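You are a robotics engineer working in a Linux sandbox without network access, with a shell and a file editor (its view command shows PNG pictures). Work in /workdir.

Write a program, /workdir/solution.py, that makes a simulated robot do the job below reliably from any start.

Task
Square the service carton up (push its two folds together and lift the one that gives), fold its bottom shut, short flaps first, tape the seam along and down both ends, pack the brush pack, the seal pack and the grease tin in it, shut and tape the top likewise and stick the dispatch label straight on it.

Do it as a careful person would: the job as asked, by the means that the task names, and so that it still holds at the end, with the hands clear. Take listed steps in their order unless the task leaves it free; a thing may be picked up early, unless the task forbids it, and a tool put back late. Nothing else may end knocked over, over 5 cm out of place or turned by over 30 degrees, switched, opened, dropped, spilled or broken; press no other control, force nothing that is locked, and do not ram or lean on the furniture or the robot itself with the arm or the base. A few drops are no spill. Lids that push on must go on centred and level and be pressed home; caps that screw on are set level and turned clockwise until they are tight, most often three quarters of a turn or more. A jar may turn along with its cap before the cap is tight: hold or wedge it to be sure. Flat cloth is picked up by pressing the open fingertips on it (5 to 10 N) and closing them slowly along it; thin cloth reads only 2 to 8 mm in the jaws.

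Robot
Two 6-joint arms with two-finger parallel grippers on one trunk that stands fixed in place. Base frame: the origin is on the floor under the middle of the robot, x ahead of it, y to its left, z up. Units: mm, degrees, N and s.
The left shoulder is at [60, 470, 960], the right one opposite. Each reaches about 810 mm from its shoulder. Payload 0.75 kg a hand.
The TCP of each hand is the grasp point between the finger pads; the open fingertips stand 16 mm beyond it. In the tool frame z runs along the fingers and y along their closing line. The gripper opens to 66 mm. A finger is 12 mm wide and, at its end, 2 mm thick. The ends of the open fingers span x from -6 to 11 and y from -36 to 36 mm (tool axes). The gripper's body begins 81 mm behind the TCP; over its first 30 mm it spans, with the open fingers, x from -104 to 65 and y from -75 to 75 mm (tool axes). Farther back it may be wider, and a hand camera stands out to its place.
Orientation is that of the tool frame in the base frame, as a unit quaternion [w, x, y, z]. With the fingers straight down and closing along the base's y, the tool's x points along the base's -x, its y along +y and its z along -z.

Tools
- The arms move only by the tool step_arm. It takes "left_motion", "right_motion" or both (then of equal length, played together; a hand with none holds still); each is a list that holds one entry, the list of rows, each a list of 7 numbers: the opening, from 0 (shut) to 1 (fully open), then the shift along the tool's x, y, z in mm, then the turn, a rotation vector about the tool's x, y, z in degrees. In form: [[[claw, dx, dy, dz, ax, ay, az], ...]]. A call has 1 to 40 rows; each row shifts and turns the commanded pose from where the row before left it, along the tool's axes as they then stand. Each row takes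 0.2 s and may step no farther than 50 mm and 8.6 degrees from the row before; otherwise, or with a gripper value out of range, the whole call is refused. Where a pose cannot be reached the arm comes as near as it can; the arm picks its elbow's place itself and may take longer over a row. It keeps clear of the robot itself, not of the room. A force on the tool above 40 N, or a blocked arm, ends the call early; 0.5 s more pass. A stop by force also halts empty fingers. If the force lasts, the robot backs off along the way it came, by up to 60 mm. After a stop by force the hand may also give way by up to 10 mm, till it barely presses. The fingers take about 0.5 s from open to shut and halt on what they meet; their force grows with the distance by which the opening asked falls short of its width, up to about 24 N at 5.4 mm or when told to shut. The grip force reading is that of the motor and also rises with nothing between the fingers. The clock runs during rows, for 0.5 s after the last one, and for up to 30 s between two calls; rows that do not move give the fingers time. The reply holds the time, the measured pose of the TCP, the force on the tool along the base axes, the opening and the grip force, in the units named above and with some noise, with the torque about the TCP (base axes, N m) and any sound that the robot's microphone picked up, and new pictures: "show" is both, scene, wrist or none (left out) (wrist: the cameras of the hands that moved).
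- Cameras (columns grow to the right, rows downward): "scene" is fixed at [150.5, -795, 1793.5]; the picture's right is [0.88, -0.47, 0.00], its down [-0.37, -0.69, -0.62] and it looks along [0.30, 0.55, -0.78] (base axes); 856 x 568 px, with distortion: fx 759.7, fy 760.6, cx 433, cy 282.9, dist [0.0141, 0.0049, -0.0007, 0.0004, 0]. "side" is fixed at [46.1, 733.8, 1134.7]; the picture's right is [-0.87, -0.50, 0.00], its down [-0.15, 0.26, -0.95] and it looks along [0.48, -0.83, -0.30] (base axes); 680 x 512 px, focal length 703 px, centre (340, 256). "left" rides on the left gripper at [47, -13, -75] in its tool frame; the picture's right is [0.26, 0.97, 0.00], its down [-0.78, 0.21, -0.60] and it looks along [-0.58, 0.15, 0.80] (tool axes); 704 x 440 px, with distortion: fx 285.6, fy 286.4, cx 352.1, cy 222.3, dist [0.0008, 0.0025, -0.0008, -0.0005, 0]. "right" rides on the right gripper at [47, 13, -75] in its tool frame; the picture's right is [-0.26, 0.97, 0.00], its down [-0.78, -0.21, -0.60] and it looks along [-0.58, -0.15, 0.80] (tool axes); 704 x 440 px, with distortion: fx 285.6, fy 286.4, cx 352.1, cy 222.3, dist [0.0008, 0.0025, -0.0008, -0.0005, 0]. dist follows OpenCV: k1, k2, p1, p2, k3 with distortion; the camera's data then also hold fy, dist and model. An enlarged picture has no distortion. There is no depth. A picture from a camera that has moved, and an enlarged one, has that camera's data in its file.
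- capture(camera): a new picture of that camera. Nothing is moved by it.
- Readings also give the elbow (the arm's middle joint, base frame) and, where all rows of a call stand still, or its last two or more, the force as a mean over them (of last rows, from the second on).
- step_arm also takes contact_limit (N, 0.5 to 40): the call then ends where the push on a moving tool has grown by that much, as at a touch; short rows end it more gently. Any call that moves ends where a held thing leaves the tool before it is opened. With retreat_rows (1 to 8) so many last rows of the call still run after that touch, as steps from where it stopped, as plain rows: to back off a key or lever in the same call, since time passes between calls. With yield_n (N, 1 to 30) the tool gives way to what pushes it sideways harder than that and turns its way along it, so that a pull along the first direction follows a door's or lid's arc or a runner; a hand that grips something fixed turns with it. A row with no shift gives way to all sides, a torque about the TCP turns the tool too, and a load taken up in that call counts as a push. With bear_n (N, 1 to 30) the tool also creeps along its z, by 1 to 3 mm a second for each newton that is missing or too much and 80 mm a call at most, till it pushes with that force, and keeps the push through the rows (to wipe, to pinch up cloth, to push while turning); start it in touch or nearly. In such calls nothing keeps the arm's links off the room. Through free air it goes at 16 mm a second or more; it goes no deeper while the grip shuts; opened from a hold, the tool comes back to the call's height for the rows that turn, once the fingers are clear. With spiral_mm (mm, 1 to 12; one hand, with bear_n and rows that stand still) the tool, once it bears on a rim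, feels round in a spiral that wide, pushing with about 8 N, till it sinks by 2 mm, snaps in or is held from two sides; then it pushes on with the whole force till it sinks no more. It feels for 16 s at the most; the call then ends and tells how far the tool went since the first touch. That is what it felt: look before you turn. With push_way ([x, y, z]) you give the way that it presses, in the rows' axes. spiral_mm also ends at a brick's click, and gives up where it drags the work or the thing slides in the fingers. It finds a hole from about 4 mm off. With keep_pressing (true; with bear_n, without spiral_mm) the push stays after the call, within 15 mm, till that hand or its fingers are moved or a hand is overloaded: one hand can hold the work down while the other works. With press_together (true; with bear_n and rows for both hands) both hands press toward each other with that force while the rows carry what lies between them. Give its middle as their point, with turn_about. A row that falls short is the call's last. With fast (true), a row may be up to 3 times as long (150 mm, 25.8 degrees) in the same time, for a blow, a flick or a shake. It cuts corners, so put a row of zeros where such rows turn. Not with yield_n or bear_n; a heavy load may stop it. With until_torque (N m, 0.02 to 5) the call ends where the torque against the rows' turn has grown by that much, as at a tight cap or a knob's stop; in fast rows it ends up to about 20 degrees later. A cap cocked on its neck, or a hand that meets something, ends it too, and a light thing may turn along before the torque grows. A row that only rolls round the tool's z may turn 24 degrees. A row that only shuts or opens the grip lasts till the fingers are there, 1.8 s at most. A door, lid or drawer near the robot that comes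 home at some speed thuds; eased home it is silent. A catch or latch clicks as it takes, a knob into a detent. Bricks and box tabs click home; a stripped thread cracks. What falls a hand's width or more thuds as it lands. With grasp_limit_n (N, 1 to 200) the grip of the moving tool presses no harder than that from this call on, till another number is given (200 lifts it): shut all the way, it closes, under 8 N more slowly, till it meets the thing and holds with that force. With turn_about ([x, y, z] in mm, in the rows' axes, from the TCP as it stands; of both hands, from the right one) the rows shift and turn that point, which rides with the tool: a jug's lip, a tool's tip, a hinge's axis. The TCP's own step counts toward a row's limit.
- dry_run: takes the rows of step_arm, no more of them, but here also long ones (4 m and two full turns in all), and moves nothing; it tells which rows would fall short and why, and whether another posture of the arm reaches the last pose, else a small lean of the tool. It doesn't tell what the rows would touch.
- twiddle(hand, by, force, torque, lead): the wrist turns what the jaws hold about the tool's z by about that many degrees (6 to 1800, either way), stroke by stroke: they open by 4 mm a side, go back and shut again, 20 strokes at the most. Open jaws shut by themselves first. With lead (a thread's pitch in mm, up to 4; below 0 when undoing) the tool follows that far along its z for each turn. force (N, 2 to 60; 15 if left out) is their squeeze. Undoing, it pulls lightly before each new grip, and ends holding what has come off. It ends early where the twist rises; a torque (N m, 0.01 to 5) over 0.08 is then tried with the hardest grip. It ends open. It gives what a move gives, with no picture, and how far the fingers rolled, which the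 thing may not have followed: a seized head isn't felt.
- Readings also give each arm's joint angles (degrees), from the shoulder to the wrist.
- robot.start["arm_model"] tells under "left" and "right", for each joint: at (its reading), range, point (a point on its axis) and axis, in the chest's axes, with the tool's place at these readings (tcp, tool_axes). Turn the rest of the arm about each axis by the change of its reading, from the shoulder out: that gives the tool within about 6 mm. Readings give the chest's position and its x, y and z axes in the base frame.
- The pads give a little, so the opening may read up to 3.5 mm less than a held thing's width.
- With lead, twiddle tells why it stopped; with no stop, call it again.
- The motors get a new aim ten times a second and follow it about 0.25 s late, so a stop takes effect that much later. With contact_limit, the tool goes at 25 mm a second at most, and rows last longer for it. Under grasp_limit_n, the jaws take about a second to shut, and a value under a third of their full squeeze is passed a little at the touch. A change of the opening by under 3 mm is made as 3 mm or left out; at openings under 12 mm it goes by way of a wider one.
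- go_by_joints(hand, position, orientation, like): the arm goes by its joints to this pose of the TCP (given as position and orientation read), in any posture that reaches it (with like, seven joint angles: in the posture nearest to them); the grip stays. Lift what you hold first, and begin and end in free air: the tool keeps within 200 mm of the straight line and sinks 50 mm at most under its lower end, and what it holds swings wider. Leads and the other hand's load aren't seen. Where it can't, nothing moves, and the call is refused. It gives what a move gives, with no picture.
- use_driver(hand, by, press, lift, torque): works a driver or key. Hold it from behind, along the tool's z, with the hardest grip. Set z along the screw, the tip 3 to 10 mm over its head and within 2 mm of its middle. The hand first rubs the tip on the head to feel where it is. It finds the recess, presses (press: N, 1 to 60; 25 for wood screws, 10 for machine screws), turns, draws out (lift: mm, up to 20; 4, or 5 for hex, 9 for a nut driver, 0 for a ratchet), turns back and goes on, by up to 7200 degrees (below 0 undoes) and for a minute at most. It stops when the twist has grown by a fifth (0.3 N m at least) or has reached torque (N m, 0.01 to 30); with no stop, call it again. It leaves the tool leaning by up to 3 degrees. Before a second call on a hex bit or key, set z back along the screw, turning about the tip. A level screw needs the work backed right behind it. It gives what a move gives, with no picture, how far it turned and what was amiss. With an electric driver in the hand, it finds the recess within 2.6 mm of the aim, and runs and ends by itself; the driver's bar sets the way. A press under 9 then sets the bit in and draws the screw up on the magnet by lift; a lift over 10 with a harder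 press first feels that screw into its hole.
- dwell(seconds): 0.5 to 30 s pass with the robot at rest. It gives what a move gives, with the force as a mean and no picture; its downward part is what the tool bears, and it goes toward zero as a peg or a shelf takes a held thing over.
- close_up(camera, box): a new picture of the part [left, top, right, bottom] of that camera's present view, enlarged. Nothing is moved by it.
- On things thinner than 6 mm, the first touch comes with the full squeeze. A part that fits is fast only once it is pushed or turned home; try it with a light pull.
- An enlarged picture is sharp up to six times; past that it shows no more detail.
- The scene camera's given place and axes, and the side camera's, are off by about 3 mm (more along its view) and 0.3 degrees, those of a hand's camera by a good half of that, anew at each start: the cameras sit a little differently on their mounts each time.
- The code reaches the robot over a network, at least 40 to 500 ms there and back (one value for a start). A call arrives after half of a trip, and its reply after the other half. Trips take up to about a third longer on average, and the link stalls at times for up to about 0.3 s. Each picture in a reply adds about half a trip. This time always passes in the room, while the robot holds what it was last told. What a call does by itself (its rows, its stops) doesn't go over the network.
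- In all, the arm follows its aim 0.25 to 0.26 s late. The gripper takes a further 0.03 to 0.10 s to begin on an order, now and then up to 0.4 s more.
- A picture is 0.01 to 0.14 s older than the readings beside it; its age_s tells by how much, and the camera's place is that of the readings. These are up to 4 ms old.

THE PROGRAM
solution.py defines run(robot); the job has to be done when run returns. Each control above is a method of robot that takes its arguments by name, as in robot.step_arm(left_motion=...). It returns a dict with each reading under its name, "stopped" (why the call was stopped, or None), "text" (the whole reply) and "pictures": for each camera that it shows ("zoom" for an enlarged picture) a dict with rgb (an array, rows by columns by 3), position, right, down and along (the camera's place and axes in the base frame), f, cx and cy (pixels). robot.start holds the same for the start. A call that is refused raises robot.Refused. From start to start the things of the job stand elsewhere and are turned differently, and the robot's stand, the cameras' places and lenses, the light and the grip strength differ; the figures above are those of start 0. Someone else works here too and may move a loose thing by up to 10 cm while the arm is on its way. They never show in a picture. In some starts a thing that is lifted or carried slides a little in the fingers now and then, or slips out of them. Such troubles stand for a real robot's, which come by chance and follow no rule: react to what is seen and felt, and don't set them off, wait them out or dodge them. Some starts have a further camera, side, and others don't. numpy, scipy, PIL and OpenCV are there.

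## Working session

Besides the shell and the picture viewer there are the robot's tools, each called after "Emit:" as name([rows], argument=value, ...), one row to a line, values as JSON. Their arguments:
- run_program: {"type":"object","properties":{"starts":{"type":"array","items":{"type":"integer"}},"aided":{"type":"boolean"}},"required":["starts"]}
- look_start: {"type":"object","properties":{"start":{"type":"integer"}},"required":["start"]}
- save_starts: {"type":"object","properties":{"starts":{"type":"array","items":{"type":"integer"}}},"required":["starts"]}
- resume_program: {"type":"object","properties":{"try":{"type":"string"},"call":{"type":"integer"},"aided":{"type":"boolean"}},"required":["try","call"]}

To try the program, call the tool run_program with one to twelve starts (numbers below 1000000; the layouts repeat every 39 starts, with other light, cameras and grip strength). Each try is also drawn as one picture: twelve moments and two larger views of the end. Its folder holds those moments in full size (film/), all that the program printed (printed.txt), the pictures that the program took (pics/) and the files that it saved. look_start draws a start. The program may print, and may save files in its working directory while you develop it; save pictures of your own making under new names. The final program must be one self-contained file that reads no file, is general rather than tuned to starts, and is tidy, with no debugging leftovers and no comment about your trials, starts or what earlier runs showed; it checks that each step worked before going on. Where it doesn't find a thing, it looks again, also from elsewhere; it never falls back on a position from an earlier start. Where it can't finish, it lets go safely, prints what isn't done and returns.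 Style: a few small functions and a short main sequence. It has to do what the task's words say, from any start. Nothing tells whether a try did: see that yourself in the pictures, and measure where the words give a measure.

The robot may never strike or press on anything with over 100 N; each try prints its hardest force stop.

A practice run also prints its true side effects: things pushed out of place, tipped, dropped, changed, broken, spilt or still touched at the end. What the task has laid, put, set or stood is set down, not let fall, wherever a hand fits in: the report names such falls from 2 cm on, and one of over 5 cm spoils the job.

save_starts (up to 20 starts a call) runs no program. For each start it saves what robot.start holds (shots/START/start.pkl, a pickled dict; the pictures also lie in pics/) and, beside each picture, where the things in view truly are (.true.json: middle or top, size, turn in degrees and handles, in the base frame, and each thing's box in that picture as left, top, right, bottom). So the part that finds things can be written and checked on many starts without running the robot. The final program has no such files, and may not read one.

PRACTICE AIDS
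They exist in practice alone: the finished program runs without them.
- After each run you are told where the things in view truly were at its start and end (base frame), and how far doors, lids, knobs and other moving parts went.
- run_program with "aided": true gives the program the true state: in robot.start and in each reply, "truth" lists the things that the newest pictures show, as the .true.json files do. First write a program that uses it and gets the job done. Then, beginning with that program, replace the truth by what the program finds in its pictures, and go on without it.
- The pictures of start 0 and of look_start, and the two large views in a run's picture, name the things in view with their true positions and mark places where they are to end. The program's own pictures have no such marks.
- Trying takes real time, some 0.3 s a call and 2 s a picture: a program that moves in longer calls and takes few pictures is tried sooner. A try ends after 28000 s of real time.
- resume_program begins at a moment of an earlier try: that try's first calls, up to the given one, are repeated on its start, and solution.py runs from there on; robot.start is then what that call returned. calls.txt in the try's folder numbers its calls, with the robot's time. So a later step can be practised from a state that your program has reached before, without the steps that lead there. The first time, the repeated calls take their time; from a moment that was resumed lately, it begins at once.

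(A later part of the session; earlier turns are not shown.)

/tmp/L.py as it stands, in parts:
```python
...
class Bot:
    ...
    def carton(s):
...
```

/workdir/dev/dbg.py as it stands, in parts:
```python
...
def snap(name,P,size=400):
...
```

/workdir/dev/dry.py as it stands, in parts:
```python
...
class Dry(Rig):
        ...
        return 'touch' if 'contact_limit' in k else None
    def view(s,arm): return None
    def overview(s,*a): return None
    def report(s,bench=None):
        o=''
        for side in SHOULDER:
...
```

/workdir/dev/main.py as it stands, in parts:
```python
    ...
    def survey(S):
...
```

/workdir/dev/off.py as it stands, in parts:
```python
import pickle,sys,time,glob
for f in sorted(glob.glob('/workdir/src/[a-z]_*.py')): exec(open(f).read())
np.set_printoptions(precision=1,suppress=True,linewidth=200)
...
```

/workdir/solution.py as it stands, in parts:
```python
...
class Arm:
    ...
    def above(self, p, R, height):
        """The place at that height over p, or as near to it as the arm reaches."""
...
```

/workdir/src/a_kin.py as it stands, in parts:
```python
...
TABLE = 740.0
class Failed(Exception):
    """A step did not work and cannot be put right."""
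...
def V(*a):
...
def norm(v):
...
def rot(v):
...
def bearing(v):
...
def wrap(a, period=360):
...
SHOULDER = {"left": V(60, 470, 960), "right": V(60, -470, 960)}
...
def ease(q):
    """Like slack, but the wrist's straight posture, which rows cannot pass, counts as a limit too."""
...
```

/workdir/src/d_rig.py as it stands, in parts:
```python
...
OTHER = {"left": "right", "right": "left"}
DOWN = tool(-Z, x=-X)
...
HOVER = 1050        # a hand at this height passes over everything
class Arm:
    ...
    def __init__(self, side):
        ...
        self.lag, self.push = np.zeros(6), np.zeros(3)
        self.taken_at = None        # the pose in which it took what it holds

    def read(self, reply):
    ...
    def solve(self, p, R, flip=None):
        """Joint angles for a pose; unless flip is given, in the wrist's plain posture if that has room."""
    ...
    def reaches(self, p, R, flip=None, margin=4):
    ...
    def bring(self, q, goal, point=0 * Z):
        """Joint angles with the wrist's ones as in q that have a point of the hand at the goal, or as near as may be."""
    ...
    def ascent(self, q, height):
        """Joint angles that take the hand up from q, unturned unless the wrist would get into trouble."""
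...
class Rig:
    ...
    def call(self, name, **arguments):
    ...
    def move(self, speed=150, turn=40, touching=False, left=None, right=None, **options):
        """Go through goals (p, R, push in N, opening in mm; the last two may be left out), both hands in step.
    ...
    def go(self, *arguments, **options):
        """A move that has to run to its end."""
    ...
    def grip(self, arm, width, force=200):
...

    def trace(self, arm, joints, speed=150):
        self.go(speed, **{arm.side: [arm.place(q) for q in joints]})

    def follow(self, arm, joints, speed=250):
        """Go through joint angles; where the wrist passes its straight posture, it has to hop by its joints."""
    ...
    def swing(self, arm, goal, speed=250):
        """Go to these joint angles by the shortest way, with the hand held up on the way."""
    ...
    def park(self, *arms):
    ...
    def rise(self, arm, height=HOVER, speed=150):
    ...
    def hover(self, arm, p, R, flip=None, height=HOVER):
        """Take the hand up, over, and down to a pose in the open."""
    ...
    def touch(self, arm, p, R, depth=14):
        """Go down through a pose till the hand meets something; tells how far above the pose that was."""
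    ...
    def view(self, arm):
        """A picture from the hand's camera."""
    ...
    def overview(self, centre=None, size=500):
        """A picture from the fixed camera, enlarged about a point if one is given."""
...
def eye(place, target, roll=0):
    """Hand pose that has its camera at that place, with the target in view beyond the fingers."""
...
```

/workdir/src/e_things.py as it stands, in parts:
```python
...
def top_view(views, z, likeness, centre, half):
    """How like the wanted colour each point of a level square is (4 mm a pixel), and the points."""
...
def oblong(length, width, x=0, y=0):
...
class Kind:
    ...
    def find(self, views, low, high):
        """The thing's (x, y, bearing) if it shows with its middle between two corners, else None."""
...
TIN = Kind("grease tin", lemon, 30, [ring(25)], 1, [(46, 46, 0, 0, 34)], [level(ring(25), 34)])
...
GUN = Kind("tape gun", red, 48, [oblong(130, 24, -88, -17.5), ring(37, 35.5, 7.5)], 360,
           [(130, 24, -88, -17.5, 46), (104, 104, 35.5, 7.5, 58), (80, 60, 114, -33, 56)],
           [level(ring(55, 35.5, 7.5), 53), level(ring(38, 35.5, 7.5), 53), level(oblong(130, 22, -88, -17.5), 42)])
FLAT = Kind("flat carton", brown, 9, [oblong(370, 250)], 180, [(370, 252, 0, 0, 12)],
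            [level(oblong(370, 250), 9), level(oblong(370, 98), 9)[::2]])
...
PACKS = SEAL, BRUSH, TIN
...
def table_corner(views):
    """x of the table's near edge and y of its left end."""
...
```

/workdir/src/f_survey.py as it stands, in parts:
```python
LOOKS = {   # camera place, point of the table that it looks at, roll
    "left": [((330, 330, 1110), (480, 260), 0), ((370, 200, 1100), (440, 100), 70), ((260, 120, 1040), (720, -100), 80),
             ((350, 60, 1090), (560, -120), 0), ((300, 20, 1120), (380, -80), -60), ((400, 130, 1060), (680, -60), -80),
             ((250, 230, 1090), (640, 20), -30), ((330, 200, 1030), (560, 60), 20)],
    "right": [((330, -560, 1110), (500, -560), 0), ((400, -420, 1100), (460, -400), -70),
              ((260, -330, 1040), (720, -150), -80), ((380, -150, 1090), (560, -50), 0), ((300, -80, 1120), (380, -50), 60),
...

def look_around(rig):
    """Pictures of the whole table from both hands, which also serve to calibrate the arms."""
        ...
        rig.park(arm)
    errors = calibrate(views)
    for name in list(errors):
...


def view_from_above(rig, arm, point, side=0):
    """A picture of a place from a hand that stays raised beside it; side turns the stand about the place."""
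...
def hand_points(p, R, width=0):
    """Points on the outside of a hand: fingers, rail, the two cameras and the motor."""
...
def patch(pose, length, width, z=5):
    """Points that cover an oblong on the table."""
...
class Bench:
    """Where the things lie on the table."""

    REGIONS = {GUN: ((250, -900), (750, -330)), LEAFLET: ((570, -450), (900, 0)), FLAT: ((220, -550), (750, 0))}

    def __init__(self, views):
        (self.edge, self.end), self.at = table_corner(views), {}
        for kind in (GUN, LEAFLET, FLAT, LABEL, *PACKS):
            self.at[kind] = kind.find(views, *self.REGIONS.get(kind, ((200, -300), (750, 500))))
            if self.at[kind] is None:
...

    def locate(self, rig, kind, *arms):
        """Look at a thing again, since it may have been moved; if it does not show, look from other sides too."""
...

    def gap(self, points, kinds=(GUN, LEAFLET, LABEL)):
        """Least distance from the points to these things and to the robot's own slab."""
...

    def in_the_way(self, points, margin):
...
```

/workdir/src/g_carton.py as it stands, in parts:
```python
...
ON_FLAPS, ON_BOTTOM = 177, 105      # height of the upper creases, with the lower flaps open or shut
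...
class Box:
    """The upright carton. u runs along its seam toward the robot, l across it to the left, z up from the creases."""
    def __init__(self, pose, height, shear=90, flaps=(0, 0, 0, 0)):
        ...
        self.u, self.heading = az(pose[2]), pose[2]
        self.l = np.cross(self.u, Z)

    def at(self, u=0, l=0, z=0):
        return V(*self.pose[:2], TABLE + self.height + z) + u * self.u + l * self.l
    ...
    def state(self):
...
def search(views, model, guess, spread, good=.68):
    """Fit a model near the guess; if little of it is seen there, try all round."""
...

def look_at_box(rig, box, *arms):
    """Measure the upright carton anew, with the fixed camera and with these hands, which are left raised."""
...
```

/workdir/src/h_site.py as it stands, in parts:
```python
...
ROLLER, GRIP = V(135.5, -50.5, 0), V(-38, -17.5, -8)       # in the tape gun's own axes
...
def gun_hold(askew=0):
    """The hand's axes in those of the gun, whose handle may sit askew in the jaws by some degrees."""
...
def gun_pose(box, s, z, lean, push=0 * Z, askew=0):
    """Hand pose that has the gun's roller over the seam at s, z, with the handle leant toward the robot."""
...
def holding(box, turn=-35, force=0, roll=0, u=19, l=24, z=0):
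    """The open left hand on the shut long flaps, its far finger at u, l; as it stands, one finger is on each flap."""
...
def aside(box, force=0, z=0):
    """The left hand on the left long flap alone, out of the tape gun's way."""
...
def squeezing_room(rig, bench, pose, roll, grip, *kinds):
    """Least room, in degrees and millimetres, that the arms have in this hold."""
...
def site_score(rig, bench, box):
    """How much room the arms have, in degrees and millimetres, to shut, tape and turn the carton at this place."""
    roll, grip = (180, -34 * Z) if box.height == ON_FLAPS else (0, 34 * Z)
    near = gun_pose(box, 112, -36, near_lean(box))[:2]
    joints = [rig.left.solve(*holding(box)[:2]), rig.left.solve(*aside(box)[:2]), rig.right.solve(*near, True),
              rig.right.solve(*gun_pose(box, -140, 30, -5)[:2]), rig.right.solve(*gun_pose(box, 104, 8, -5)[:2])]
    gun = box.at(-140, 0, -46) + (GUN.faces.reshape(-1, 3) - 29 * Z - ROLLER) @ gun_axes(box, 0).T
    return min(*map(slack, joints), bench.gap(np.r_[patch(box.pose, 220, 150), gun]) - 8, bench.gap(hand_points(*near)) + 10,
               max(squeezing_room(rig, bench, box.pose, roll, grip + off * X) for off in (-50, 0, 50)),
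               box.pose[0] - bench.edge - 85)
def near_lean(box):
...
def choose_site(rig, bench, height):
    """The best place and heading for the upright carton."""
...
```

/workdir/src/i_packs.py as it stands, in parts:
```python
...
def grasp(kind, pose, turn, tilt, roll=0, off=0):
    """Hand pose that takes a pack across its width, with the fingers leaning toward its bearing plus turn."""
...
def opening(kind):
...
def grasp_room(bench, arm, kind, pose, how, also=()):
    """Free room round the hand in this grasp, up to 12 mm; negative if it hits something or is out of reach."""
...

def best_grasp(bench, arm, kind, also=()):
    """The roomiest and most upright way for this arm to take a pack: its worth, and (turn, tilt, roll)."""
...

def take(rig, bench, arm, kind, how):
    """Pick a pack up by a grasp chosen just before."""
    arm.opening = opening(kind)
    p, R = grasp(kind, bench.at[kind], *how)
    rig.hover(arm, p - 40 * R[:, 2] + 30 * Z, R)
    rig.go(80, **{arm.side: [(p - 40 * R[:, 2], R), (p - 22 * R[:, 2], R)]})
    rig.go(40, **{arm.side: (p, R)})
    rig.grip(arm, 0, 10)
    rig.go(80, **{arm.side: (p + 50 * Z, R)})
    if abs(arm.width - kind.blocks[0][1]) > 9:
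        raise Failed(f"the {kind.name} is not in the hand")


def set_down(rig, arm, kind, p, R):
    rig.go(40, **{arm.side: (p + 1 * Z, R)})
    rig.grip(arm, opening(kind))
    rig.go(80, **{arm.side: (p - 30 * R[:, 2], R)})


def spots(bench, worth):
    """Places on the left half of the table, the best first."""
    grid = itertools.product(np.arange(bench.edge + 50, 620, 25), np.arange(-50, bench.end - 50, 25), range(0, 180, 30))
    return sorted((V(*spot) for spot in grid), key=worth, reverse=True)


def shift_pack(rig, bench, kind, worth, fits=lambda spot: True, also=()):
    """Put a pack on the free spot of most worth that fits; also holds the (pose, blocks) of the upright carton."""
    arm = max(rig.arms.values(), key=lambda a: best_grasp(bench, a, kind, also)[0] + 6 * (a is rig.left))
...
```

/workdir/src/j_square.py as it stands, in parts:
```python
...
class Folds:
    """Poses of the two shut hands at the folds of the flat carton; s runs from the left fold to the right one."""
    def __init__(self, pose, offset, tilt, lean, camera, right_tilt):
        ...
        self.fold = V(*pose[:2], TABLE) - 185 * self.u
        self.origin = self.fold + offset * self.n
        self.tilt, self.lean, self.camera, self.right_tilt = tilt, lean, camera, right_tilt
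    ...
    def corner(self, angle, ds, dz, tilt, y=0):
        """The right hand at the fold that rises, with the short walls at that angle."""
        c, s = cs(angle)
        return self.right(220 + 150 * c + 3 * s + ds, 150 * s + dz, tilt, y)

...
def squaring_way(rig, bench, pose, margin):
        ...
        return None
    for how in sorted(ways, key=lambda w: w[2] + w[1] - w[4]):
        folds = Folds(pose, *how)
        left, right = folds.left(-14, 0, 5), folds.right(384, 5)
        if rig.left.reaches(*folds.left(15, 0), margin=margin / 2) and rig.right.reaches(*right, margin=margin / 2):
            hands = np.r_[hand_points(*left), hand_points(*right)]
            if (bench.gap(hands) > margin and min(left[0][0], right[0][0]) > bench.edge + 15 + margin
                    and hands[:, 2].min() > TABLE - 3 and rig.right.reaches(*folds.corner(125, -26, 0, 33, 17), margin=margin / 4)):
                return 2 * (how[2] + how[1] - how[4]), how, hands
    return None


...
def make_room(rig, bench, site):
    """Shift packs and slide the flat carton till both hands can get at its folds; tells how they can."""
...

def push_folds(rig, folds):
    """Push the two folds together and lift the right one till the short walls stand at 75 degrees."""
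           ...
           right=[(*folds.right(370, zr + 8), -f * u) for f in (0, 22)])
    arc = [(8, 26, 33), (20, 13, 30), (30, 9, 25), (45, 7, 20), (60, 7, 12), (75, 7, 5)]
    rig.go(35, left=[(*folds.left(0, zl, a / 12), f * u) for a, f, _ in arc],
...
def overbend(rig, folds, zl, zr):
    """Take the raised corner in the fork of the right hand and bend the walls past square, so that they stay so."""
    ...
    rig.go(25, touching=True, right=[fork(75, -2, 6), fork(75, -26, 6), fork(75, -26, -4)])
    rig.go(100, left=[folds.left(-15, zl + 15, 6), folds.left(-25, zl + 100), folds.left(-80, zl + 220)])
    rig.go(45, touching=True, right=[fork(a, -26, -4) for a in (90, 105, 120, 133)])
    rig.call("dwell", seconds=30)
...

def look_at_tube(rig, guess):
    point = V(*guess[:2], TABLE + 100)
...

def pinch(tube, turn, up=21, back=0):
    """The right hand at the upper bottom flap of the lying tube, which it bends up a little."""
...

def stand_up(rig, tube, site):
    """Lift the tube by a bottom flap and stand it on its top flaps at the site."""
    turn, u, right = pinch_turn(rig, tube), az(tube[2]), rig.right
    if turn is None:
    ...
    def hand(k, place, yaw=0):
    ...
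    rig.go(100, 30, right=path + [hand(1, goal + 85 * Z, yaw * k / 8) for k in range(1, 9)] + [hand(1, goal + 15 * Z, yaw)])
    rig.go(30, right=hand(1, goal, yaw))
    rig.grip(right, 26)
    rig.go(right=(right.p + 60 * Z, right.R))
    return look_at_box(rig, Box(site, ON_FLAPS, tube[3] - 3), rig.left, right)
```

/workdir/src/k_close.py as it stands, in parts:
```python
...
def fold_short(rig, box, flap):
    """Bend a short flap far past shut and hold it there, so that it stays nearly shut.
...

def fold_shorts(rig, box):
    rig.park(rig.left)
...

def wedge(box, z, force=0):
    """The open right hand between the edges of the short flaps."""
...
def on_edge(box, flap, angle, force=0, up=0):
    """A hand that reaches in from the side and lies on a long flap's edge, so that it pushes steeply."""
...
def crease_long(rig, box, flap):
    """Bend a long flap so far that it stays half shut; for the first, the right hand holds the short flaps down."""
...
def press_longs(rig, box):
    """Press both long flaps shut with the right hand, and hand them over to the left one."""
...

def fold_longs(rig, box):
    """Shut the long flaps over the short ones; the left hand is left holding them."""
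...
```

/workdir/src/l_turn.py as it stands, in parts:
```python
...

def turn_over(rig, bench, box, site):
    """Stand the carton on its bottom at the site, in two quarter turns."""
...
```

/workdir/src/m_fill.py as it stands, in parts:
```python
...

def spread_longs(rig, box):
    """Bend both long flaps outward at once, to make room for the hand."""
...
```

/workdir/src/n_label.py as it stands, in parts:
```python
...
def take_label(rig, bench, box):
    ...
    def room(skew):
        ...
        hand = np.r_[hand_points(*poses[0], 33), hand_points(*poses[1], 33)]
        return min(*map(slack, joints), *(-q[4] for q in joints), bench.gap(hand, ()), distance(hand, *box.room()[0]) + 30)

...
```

```bash
cd /workdir; cat > dev/ed.py <<'E'
def sub(f,a,b,n=1):
    f='/workdir/src/'+f+'.py'; s=open(f).read(); assert s.count(a)>=1,(f,a); open(f,'w').write(s.replace(a,b) if n==0 else s.replace(a,b,n))
def cut(f,a,b,new):
    """replace from a up to (not including) b; b=None: to the end"""
    f='/workdir/src/'+f+'.py'; s=open(f).read(); i=s.index(a); j=len(s) if b is None else s.index(b,i+1); open(f,'w').write(s[:i]+new+s[j:])
E
python3 - <<'E'
exec(open('/workdir/dev/ed.py').read())
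# ---- survey
cut('f_survey','def look_around(rig):','    errors = calibrate','''def look_around(rig, shift):
    """Pictures of the whole table from both hands, which also serve to calibrate the arms."""
    rig.park(rig.left, rig.right)
    views = [rig.overview()]
    for side, arm in rig.arms.items():
        for place, target, roll in LOOKS[side]:
            rig.swing(arm, arm.solve(*eye(V(*place) - shift * X, V(*target, TABLE), roll + shift / 2)))
            views.append(rig.view(arm))
        rig.park(arm)
''')
sub('f_survey','''    """Where the things lie on the table."""
''','''    """Where the things lie on the table. The carton is first among them, then a lying tube, then an upright box."""
''')
sub('f_survey','''        (self.edge, self.end), self.at = table_corner(views), {}
''','''        (self.edge, self.end), self.at = table_corner(views), {}
        self.tube = self.box = None
''')
sub('f_survey','''    def gap(self''','''    def confirm(self, rig, kind, arm):
        """With the hand just before a thing, make sure that it has not been moved while the arm was on its way."""
        was, pose = self.at[kind][:2], (arm.p, arm.R, arm.q[4] < 0)
        now = kind.find([rig.view(arm), rig.overview(V(*was, TABLE), 550)], was - 125, was + 125)
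        if now is not None and norm(now[:2] - was) > 15:
            if norm(self.locate(rig, kind, arm)[:2] - was) > 9:
                raise Failed(f"the {kind.name} has been moved")
            rig.hover(arm, *pose)

    def gap(self''')
open('src/f_survey.py','a').write('''def survey(rig):
    """Find everything; if something does not show, look again from other places."""
    for shift in (0, 30):
        try:
            return Bench(look_around(rig, shift))
        except Failed as trouble:
            print(f"{trouble}; looking again")
    return Bench(look_around(rig, 60))


''')
# ---- carton
cut('g_carton','def look_at_box',None,'''def look_at_box(rig, bench, *arms):
    """Measure the upright carton anew, with the fixed camera and with these hands, which are left raised."""
    box, views = bench.box, []
    for arm in arms:
        rig.rise(arm)
    for sides in ((0,) if len(arms) > 1 else (-75, 0), (45, -40)):
        views += [view_from_above(rig, arm, box.at(0, 0, -20), side) for arm in arms for side in sides]
        views.append(rig.overview(box.at(0, 0, -30), 480))
        x, share = search(views, box.model, box.state(), (12, 12, 4, 4 if box.height == ON_FLAPS else .3, 8, 8, 8, 8))
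        if share > .5:
            bench.box = Box(x[:3], box.height, x[3], x[4:])
            return bench.box
    raise Failed("the carton is not to be seen upright")


''')
sub('h_site','''    joints = [rig.left.solve(*holding(box)[:2]), rig.left.solve(*aside(box)[:2]), rig.right.solve(*near, True),
              rig.right.solve(*gun_pose(box, -140, 30, -5)[:2]), rig.right.solve(*gun_pose(box, 104, 8, -5)[:2])]''',
'''    joints = [rig.left.solve(*holding(box)[:2]), rig.left.solve(*aside(box)[:2]), rig.right.solve(*near, True),
              *(rig.right.solve(*gun_pose(box, s, z, -3)[:2], False) for s, z in ((-145, 30), (104, 13)))]''')
sub('h_site','return min(*map(slack, joints)','return min(*map(ease, joints)')
# ---- packs
cut('i_packs','def take(','def spots(','''def take(rig, bench, arm, kind, how):
    """Pick a pack up by a grasp chosen just before."""
    arm.opening = opening(kind)
    p, R = grasp(kind, bench.at[kind], *how)
    rig.hover(arm, p - 40 * R[:, 2] + 30 * Z, R)
    bench.confirm(rig, kind, arm)
    rig.go(80, **{arm.side: [(p - 40 * R[:, 2], R), (p - 22 * R[:, 2], R)]})
    rig.go(40, **{arm.side: (p, R)})
    rig.grip(arm, 0, 10)
    if abs(arm.width - kind.blocks[0][1]) > 9:
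        raise Failed(f"the {kind.name} is not in the hand")
    arm.taken_at = arm.q
    rig.go(80, **{arm.side: (p + 50 * Z, R)})


def set_down(rig, arm, goal):
    """Take what the hand holds to a place on the table, given by the joint angles there, and leave it there."""
    way = arm.ascent(goal, TABLE + 135)[::-1]
    rig.rise(arm, TABLE + 135)
    rig.swing(arm, way[0], 150)
    rig.trace(arm, way[:-2], 100)
    rig.trace(arm, way[-2:], 30)
    rig.release(arm, 20)
    rig.rise(arm)


''')
cut('i_packs','def shift_pack(',None,'''def free_spot(bench, arm, kind, how, worth, fits, also):
    """The pose of most worth that fits, and in which this grasp can set the pack down."""
    for spot in spots(bench, worth):
        if bench.gap(patch(spot, *kind.blocks[0][:2]), set(bench.at) - {kind}) > 28 and fits(spot):
            for pose in (spot, spot + 180 * Z):
                if grasp_room(bench, arm, kind, pose, how, also) > 8:
                    return pose
    return None


def shift_pack(rig, bench, kind, worth, fits=lambda spot: True):
    """Put a pack on the free spot of most worth that fits; tells whether there was one."""
    also = bench.box.room() if bench.box else ()
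    arm = max(rig.arms.values(), key=lambda a: grasps(bench, a, kind, also)[0][0] + 6 * (a is rig.left))
    rig.park(rig.arms[OTHER[arm.side]])
    bench.locate(rig, kind, arm)
    ways = grasps(bench, arm, kind, also)
    for room, how in ways[:12]:
        pose = free_spot(bench, arm, kind, how, worth, fits, also) if room > max(ways[0][0] - 8, -20) else None
        if pose is not None:
            take(rig, bench, arm, kind, how)
            p, R = grasp(kind, pose, *how)
            set_down(rig, arm, arm.solve(p + Z, R))
            bench.at[kind] = pose
            return True
    return False


def off_to_the_left(pose):
    return min(pose[1], 260) - abs(pose[0] - 380) / 2


def clear_away(rig, bench, points, margin):
    """Shift the packs that lie near these points off to the left."""
    for _ in range(8):
        kinds = bench.in_the_way(points, margin)
        if not kinds:
            return
        attempt(rig, bench, shift_pack, max(kinds, key=lambda k: grasps(bench, rig.left, k)[0][0]), off_to_the_left)
    raise Failed("the packs are still in the way")


''')
cut('i_packs','def best_grasp(','def take(','''def grasps(bench, arm, kind, also=()):
    """The ways for this arm to take a pack, as (worth, (turn, tilt, roll)): the roomy and upright ones first."""
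    ways = itertools.product(range(0, 360, 20 if kind is TIN else 180), (0, 15, -15, 30, -30, 42), (0, 8, -8, 16, -16))
    return sorted(((grasp_room(bench, arm, kind, bench.at[kind], how, also) - abs(how[1]) / 15 - abs(how[2]) / 3, how)
                   for how in ways), reverse=True)


''')
sub('d_rig','''    def trace(self''','''    def release(self, arm, by):
        arm.taken_at = None
        self.grip(arm, min(66, arm.width + by))

    def trace(self''')
sub('d_rig','# the pose in which it took what it holds','# the joint angles with which it took what it holds')
# ---- squaring
cut('j_square','    for how in sorted(ways','    return None\n\n\ndef squaring_plan','''    for how in sorted(ways, key=lambda w: w[2] + w[1] - w[4]):
        folds = Folds(pose, *how)
        left, right = folds.left(-14, 0, 5), folds.right(384, 5)
        if (all(rig.left.reaches(*folds.left(s, 0, more), margin=margin / 2) for s, more in ((15, 0), (-14, 0), (0, 6)))
                and rig.right.reaches(*right, margin=margin / 2)):
            hands = np.r_[hand_points(*left), hand_points(*right)]
            if (bench.gap(hands) > margin and min(left[0][0], right[0][0]) > bench.edge + 15 + margin
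                    and hands[:, 2].min() > TABLE - 3 and rig.right.reaches(*folds.corner(125, -26, 0, 33, 17), margin=margin / 4)):
                return 2 * (how[2] + how[1] - how[4]), how, hands
''')
cut('j_square','def push_folds(','    arc = [','''def push_folds(rig, bench, folds):
    """Push the two folds together and lift the right one till the short walls stand at 75 degrees."""
    u, left, right = folds.u, rig.left, rig.right
    left.opening = right.opening = 0
    rig.hover(left, *folds.left(-14, 40))
    rig.hover(right, *folds.right(384, 40))
    bench.confirm(rig, FLAT, right)
    zl = rig.touch(left, *folds.left(-14, 0)) - 1
    zr = rig.touch(right, *folds.right(384, 0))
    rig.go(40, left=folds.left(-14, zl), right=folds.right(384, zr + 8))
    rig.go(25, left=folds.left(0, zl), right=folds.right(380, zr + 8))
    if not rig.move(15, contact_limit=9, right=folds.right(345, zr + 8)):
        raise Failed("the hands have missed the carton's folds")
    folds.length = 370 + (right.p - folds.right(370, zr + 8)[0]) @ u
    rig.go(25, touching=True, left=(*folds.left(0, zl), 18 * u), right=(*folds.right(folds.length, zr + 8), -18 * u))
''')
sub('j_square','arc = [(8, 26, 33)','arc = [(8, 22, 33)')
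sub('j_square','self.right(220 + 150 * c','self.right(self.length - 150 + 150 * c')
sub('j_square','self.origin = self.fold + offset * self.n','self.origin, self.length = self.fold + offset * self.n, 370')
sub('j_square','''    rig.go(100, left=[folds.left(-15, zl + 15, 6), folds.left(-25, zl + 100), folds.left(-80, zl + 220)])
''','''    rig.go(100, left=folds.left(-15, zl + 15, 6))
    rig.rise(rig.left)
''')
cut('j_square','def look_at_tube','def pinch(','''def look_at_tube(rig, bench):
    """Measure the lying tube anew; tells whether it is there, and open."""
    point = V(*bench.tube[:2], TABLE + 100)
    for arm in rig.arms.values():
        rig.rise(arm)
    views = [view_from_above(rig, arm, point) for arm in rig.arms.values()] + [rig.overview(point, 480)]
    tube, share = search(views, lying, bench.tube, (12, 12, 4, 8))
    if share > .5 and tube[3] > 65:
        bench.tube = tube
    return bench.tube is tube


def square_up(rig, bench):
    """Open the flat carton into a tube."""
    if bench.tube is None or not look_at_tube(rig, bench):
        folds = make_room(rig, bench, choose_site(rig, bench, ON_FLAPS))
        heights = push_folds(rig, bench, folds)
        bench.tube = folds.tube()
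        overbend(rig, folds, *heights)
        if not look_at_tube(rig, bench):
            raise Failed("the carton has not opened up")
    del bench.at[FLAT]


''')
sub('j_square','''def stand_up(rig, tube, site):
    """Lift the tube by a bottom flap and stand it on its top flaps at the site."""
    turn, u''','''def stand_up(rig, bench):
    """Lift the tube by a bottom flap and stand it on its top flaps where the arms have most room."""
    if bench.box:
        return
    tube, site = bench.tube, choose_site(rig, bench, ON_FLAPS)
    turn, u''')
sub('j_square','''    rig.go(30, right=hand(1, goal, yaw))
''','''    bench.box = Box(site, ON_FLAPS, tube[3] - 3)
    rig.go(30, right=hand(1, goal, yaw))
''')
sub('j_square','    return look_at_box(rig, Box(site, ON_FLAPS, tube[3] - 3), rig.left, right)','    look_at_box(rig, bench, rig.left, right)')
# ---- folding
cut('k_close','def fold_shorts','def wedge','''def fold_shorts(rig, bench):
    rig.park(rig.left)
    for flap in ("far", "near") * 3:
        if bench.box.flaps[flap] < 69:
            fold_short(rig, bench.box, flap)
            look_at_box(rig, bench, rig.right)
    if min(bench.box.flaps["far"], bench.box.flaps["near"]) < 66:
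        raise Failed("the short flaps do not stay folded")


''')
cut('k_close','def fold_longs',None,'''def fold_longs(rig, bench):
    """Crease the long flaps over the short ones."""
    for flap in ("left", "right"):
        if bench.box.flaps[flap] < 36:
            crease_long(rig, bench.box, flap)
            if look_at_box(rig, bench, rig.left, rig.right).flaps[flap] < 36:
                raise Failed(f"the {flap} flap does not stay folded")


''')
E
cat > src/k_tape.py <<'E'
# ---------------------------------------------------------------- taping

def take_gun(rig, bench):
    """Pick the tape gun up in a light grip, so that it sinks till its handle bears on the hand, then grip it hard."""
    right, pose = rig.right, bench.locate(rig, GUN, rig.right)
    G = rot(Z * pose[2])
    ways = [right.solve(V(*pose[:2], TABLE + 29) + G @ GRIP, G @ rot(Y * -tilt) @ DOWN) for tilt in (35, 31, 27, 23)]
    goal = max(ways, key=lambda q: min(ease(q), 3))
    way = right.ascent(goal, TABLE + 100)[::-1]
    right.opening = 50
    rig.hover(right, *right.place(way[0]), way[0][4] < 0)
    bench.confirm(rig, GUN, right)
    rig.trace(right, way, 50)
    rig.grip(right, 0, 13)
    if abs(right.width - 22) > 4:
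        raise Failed("the tape gun is not in the hand")
    right.taken_at = goal
    rig.trace(right, way[::-1], 60)
    rig.grip(right, 0)
    rig.rise(right)


class Pass:
    """One pass of the tape gun over the carton. The tape is heard to rip off the roll as it is laid, and to snap."""

    def __init__(self, rig, box, side):
        self.rig, self.box, self.side, self.width, self.askew = rig, box, side, rig.right.width, 0

    def pose(self, *goal):
        p, R, push = gun_pose(self.box, *goal, askew=self.askew)
        return p + self.side * self.box.l, R, push

    def roll(self, speed, *goals, touching=True):
        """Take the gun through goals of gun_pose; tells whether tape was laid on the way."""
        before = len(self.rig.heard)
        self.rig.go(speed, 25, touching, right=[self.pose(*goal) for goal in goals])
        return "rip" in self.rig.heard[before:]

    def turn(self, s, z, lean, flip):
        """Turn the gun about its roller, which stays where it is, into the other posture of the wrist."""
        arm, roller = self.rig.right, gun_hold(self.askew).T @ (ROLLER - GRIP)
        p, R, _ = self.pose(s, z, lean)
        joints = np.linspace(arm.q, arm.solve(p, R, flip), 41)[1:]
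        self.rig.follow(arm, [arm.bring(q, p + R @ roller, roller) for q in joints], 200)

    def far_end(self):
        """Dab the tape on. A steady push would only twist the gun in the jaws, which even the dab does a little."""
        right = self.rig.right
        p, R, _ = self.pose(-100, 50, 0)
        self.rig.swing(right, right.solve(p - 170 * self.box.l, R, False), 120)
        self.roll(100, (-150, 40, -4), (-150, 0, -2), touching=False)
        for depth in (36, 43, 50, 57):
            self.roll(40, (-147, -24, -2), touching=False)
            laid = self.roll(140, (depth - 123, -24, -2)) | self.roll(60, (-130, -22, -2))
            self.askew = np.clip(9 * (right.width - self.width), 0, 11)
            if laid:
                break
        self.roll(50, (-133, 32, -3), (-108, 34, -3), touching=False)
        return laid

    def along(self):
        """Roll along the seam; halfway, the left hand makes way."""
        rig, box = self.rig, self.box
        self.roll(30, (-106, 20, -3), touching=False)
        laid = [self.roll(30, (-103, 13, -3), (-99, 13, -3, -18 * Z), (-30, 13, -3, -18 * Z))]
        rig.go(80, left=[holding(box), holding(box, z=30), aside(box, z=30), aside(box, z=12)])
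        rig.go(40, left=aside(box, z=4))
        rig.go(40, left=aside(box, 18))
        laid += [self.roll(35, (35, 13, -3, -17 * Z)), self.roll(35, (104, 13, -3, -13 * Z))]
        self.roll(40, (108, 44, 0))
        return all(laid)

    def near_end(self):
        lean = near_lean(self.box)
        self.turn(108, 44, lean - 10, True)
        self.roll(60, (140, 34, lean - 8), (142, 0, lean), touching=False)
        self.roll(30, (136, -10, lean), touching=False)
        return self.roll(60, (111, -10, lean)) | self.roll(30, (109, -32, lean))

    def cut(self):
        """Tip the gun till its blade meets the tape, and take it away."""
        self.roll(60, (108, -34, 58), (107, -34, 50), (105, -34, 43))
        self.roll(60, (150, -30, 44), (150, 60, 45))
        self.turn(150, 60, 0, False)
        self.roll(100, (100, 90, 0), touching=False)


def lay_tape(rig, box, side):
    """Roll the tape up the far end, along the seam and down the near end; tells whether it lies there in one piece."""
    rig.heard, one = "", Pass(rig, box, side)
    whole = one.far_end() & one.along() & one.near_end() and "snap" not in rig.heard
    one.cut()
    rig.go(80, left=[aside(box), aside(box, z=50)])
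    return whole


def tape_seam(rig, bench):
    """Tape the long flaps shut. The tape takes only near the seam, so a further pass runs a little to one side."""
    for side in (5, 12, -2):
        recentre(rig, bench)
        press_longs(rig, bench.box)
        take_gun(rig, bench)
        whole = lay_tape(rig, bench.box, side)
        put_back(rig, rig.right)
        box = look_at_box(rig, bench, rig.left, rig.right)
        if whole and min(box.flaps["left"], box.flaps["right"]) > 75:
            return
    raise Failed("the tape does not take all along the seam")


E
python3 - <<'E'
exec(open('/workdir/dev/ed.py').read())
cut('i_packs','def set_down(','def spots(','''def set_down(rig, arm, goal, height=TABLE + 135):
    """Carry what the hand holds to a place on the table, given by the joint angles there, and leave it there."""
    way = arm.ascent(goal, height)[::-1]
    rig.rise(arm, height)
    rig.swing(arm, way[0], 150)
    rig.trace(arm, way[:-2], 100)
    rig.trace(arm, way[-2:], 30)
    rig.release(arm, 22)
    rig.rise(arm)


def put_back(rig, arm):
    set_down(rig, arm, arm.taken_at, HOVER)


''')
cut('l_turn','def turn_over',None,'''def best_grip(rig, bench, start, goal, rolls, grip):
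    """The room that the hands have for carry if they shift their grip along the carton, and its arguments."""
    grips = [grip + off * X for off in (0, -25, 25, -50, 50)]
    rooms = [min(squeezing_room(rig, bench, *hold, g, bench.at) for hold in zip((start, goal), rolls)) for g in grips]
    return max(rooms), (start, goal, rolls, grips[np.argmax(rooms)])


def recentre(rig, bench):
    """Carry the carton back if it has slid to where the arms have too little room."""
    box = bench.box
    score = site_score(rig, bench, box)
    if score < 3:
        site = choose_site(rig, bench, box.height)
        room, how = best_grip(rig, bench, box.pose, site, [box.roll] * 2, box.grip)
        if room > -3 and site_score(rig, bench, Box(site, box.height)) > score + 3:
            carry(rig, *how)
            bench.box = Box(site, box.height, box.shear, box.flaps.values())
            look_at_box(rig, bench, rig.left, rig.right)


def turn_over(rig, bench):
    """Stand the carton on its bottom, in two quarter turns."""
    box = bench.box
    if box.height == ON_FLAPS:
        upright = Box(choose_site(rig, bench, ON_BOTTOM), ON_BOTTOM)
        rests = [V(x, y, 175) for x in (340, 380, 420) for y in (-130, -165, -200) if x > bench.edge + 60]
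        plans = [(best_grip(rig, bench, box.pose, rest, (180, 180 + turn), box.grip),
                  best_grip(rig, bench, rest, upright.pose, (180 + turn, 180 + 2 * turn), upright.grip))
                 for rest in rests for turn in (90, -90)]
        for _, how in max(plans, key=lambda plan: min(room for room, _ in plan)):
            carry(rig, *how)
        bench.box = upright
        look_at_box(rig, bench, rig.left, rig.right)


''')
sub('g_carton','''        self.l = np.cross(self.u, Z)
''','''        self.l = np.cross(self.u, Z)
        self.roll, self.grip = (180, -34 * Z) if height == ON_FLAPS else (0, 34 * Z)      # see squeezing
''')
sub('h_site','''    roll, grip = (180, -34 * Z) if box.height == ON_FLAPS else (0, 34 * Z)
''','')
sub('h_site','box.pose, roll, grip + off * X)','box.pose, box.roll, box.grip + off * X)')
cut('m_fill','def spread_longs',None,'''def spread_longs(rig, bench):
    """Bend both long flaps outward at once, to make room for the hand."""
    def both(speed, *goals):
        rig.go(speed, touching=True, **{side: [on_edge(box, side, *goal) for goal in goals] for side in rig.arms})

    box = bench.box
    start = min(0, max(box.flaps["left"], box.flaps["right"]))
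    for side, arm in rig.arms.items():
        arm.opening = 40
        rig.hover(arm, *on_edge(box, side, start, 0, 18)[:2])
    both(35, (start,), *[(a, 11) for a in np.linspace(start, -46, 8)])
    rig.call("dwell", seconds=5)
    both(50, (-35,), (-24,), (-24, 0, 30))
    box.flaps.update(left=-24, right=-24)
    if look_at_box(rig, bench, rig.left, rig.right).flaps["right"] > -14:
        raise Failed("the long flaps do not stay spread")


def packing_grasp(rig, bench, kind, pose):
    """The room that the right hand has to take a pack at this pose with the lean that it needs, and how it does."""
    ways = [(turn, LEAN, 0, BERTH[kind][1]) for turn in range(0, 360, 20 if kind is TIN else 180)]
    return max((grasp_room(bench, rig.right, kind, pose, how, bench.box.room()) - abs(wrap(pose[2] + how[0] - 70)) / 40, how)
               for how in ways)


def hand_on(rig, bench, kind):
    """Bring a pack within reach of the right hand; if there is no room for it there, shift the others away first."""
    def handy(pose):
        return -norm(pose[:2] - SHOULDER["right"][:2]) - abs(pose[2] - 70) / 2

    def fits(pose):
        return packing_grasp(rig, bench, kind, pose)[0] > 7

    others = sorted(set(PACKS) & set(bench.at) - {kind}, key=lambda k: bench.at[k][1])
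    while not fits(bench.at[kind]) and not shift_pack(rig, bench, kind, handy, fits):
        if not others:
            raise Failed(f"there is no way to hand the {kind.name} on")
        shift_pack(rig, bench, others.pop(0), off_to_the_left)


def lies_inside(rig, box, kind):
    """Whether the pack shows in the carton, from above."""
    inside = oblong(220, 150) @ rot(Z * box.heading).T
    views = [view_from_above(rig, rig.right, box.at(), side) for side in (0, 70)]
    like, P = top_view(views, TABLE + kind.height, kind.likeness, box.at(), 140)
    own = (P - box.at()) @ np.stack([box.u, box.l], 1)
    return 16 * like[(np.abs(own) < (110, 75)).all(2)].sum() > 500


def pack(rig, bench, kind):
    """Set a pack on the carton's floor; to get to an end, the hand has to lean that way too."""
    def pose(k, z):
        p, R = grasp(kind, V(*box.at(57 * end * k, 35 - off)[:2], bearing(box.l)), 0, LEAN, 20 * end, off)
        return p + (z + (16 if end else 5)) * Z, R

    (end, off), right, box = BERTH[kind], rig.right, bench.box
    hand_on(rig, bench, kind)
    rig.park(rig.left)
    room, how = packing_grasp(rig, bench, kind, bench.locate(rig, kind, right))
    if room < 0:
        raise Failed(f"the {kind.name} has got out of reach")
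    take(rig, bench, right, kind, how)
    rig.hover(right, *pose(.6, 190))
    rig.go(80, right=[pose(.6, 50), pose(1, 20)])
    rig.go(30, right=pose(1, 0))
    rig.release(right, 12)
    rig.go(60, right=[pose(.85, 25), pose(.6, 50), pose(.6, 190)])
    look_at_box(rig, bench, right)


def pack_and_check(rig, bench, kind):
    pass


''')
E
```

```text
(no output)
```

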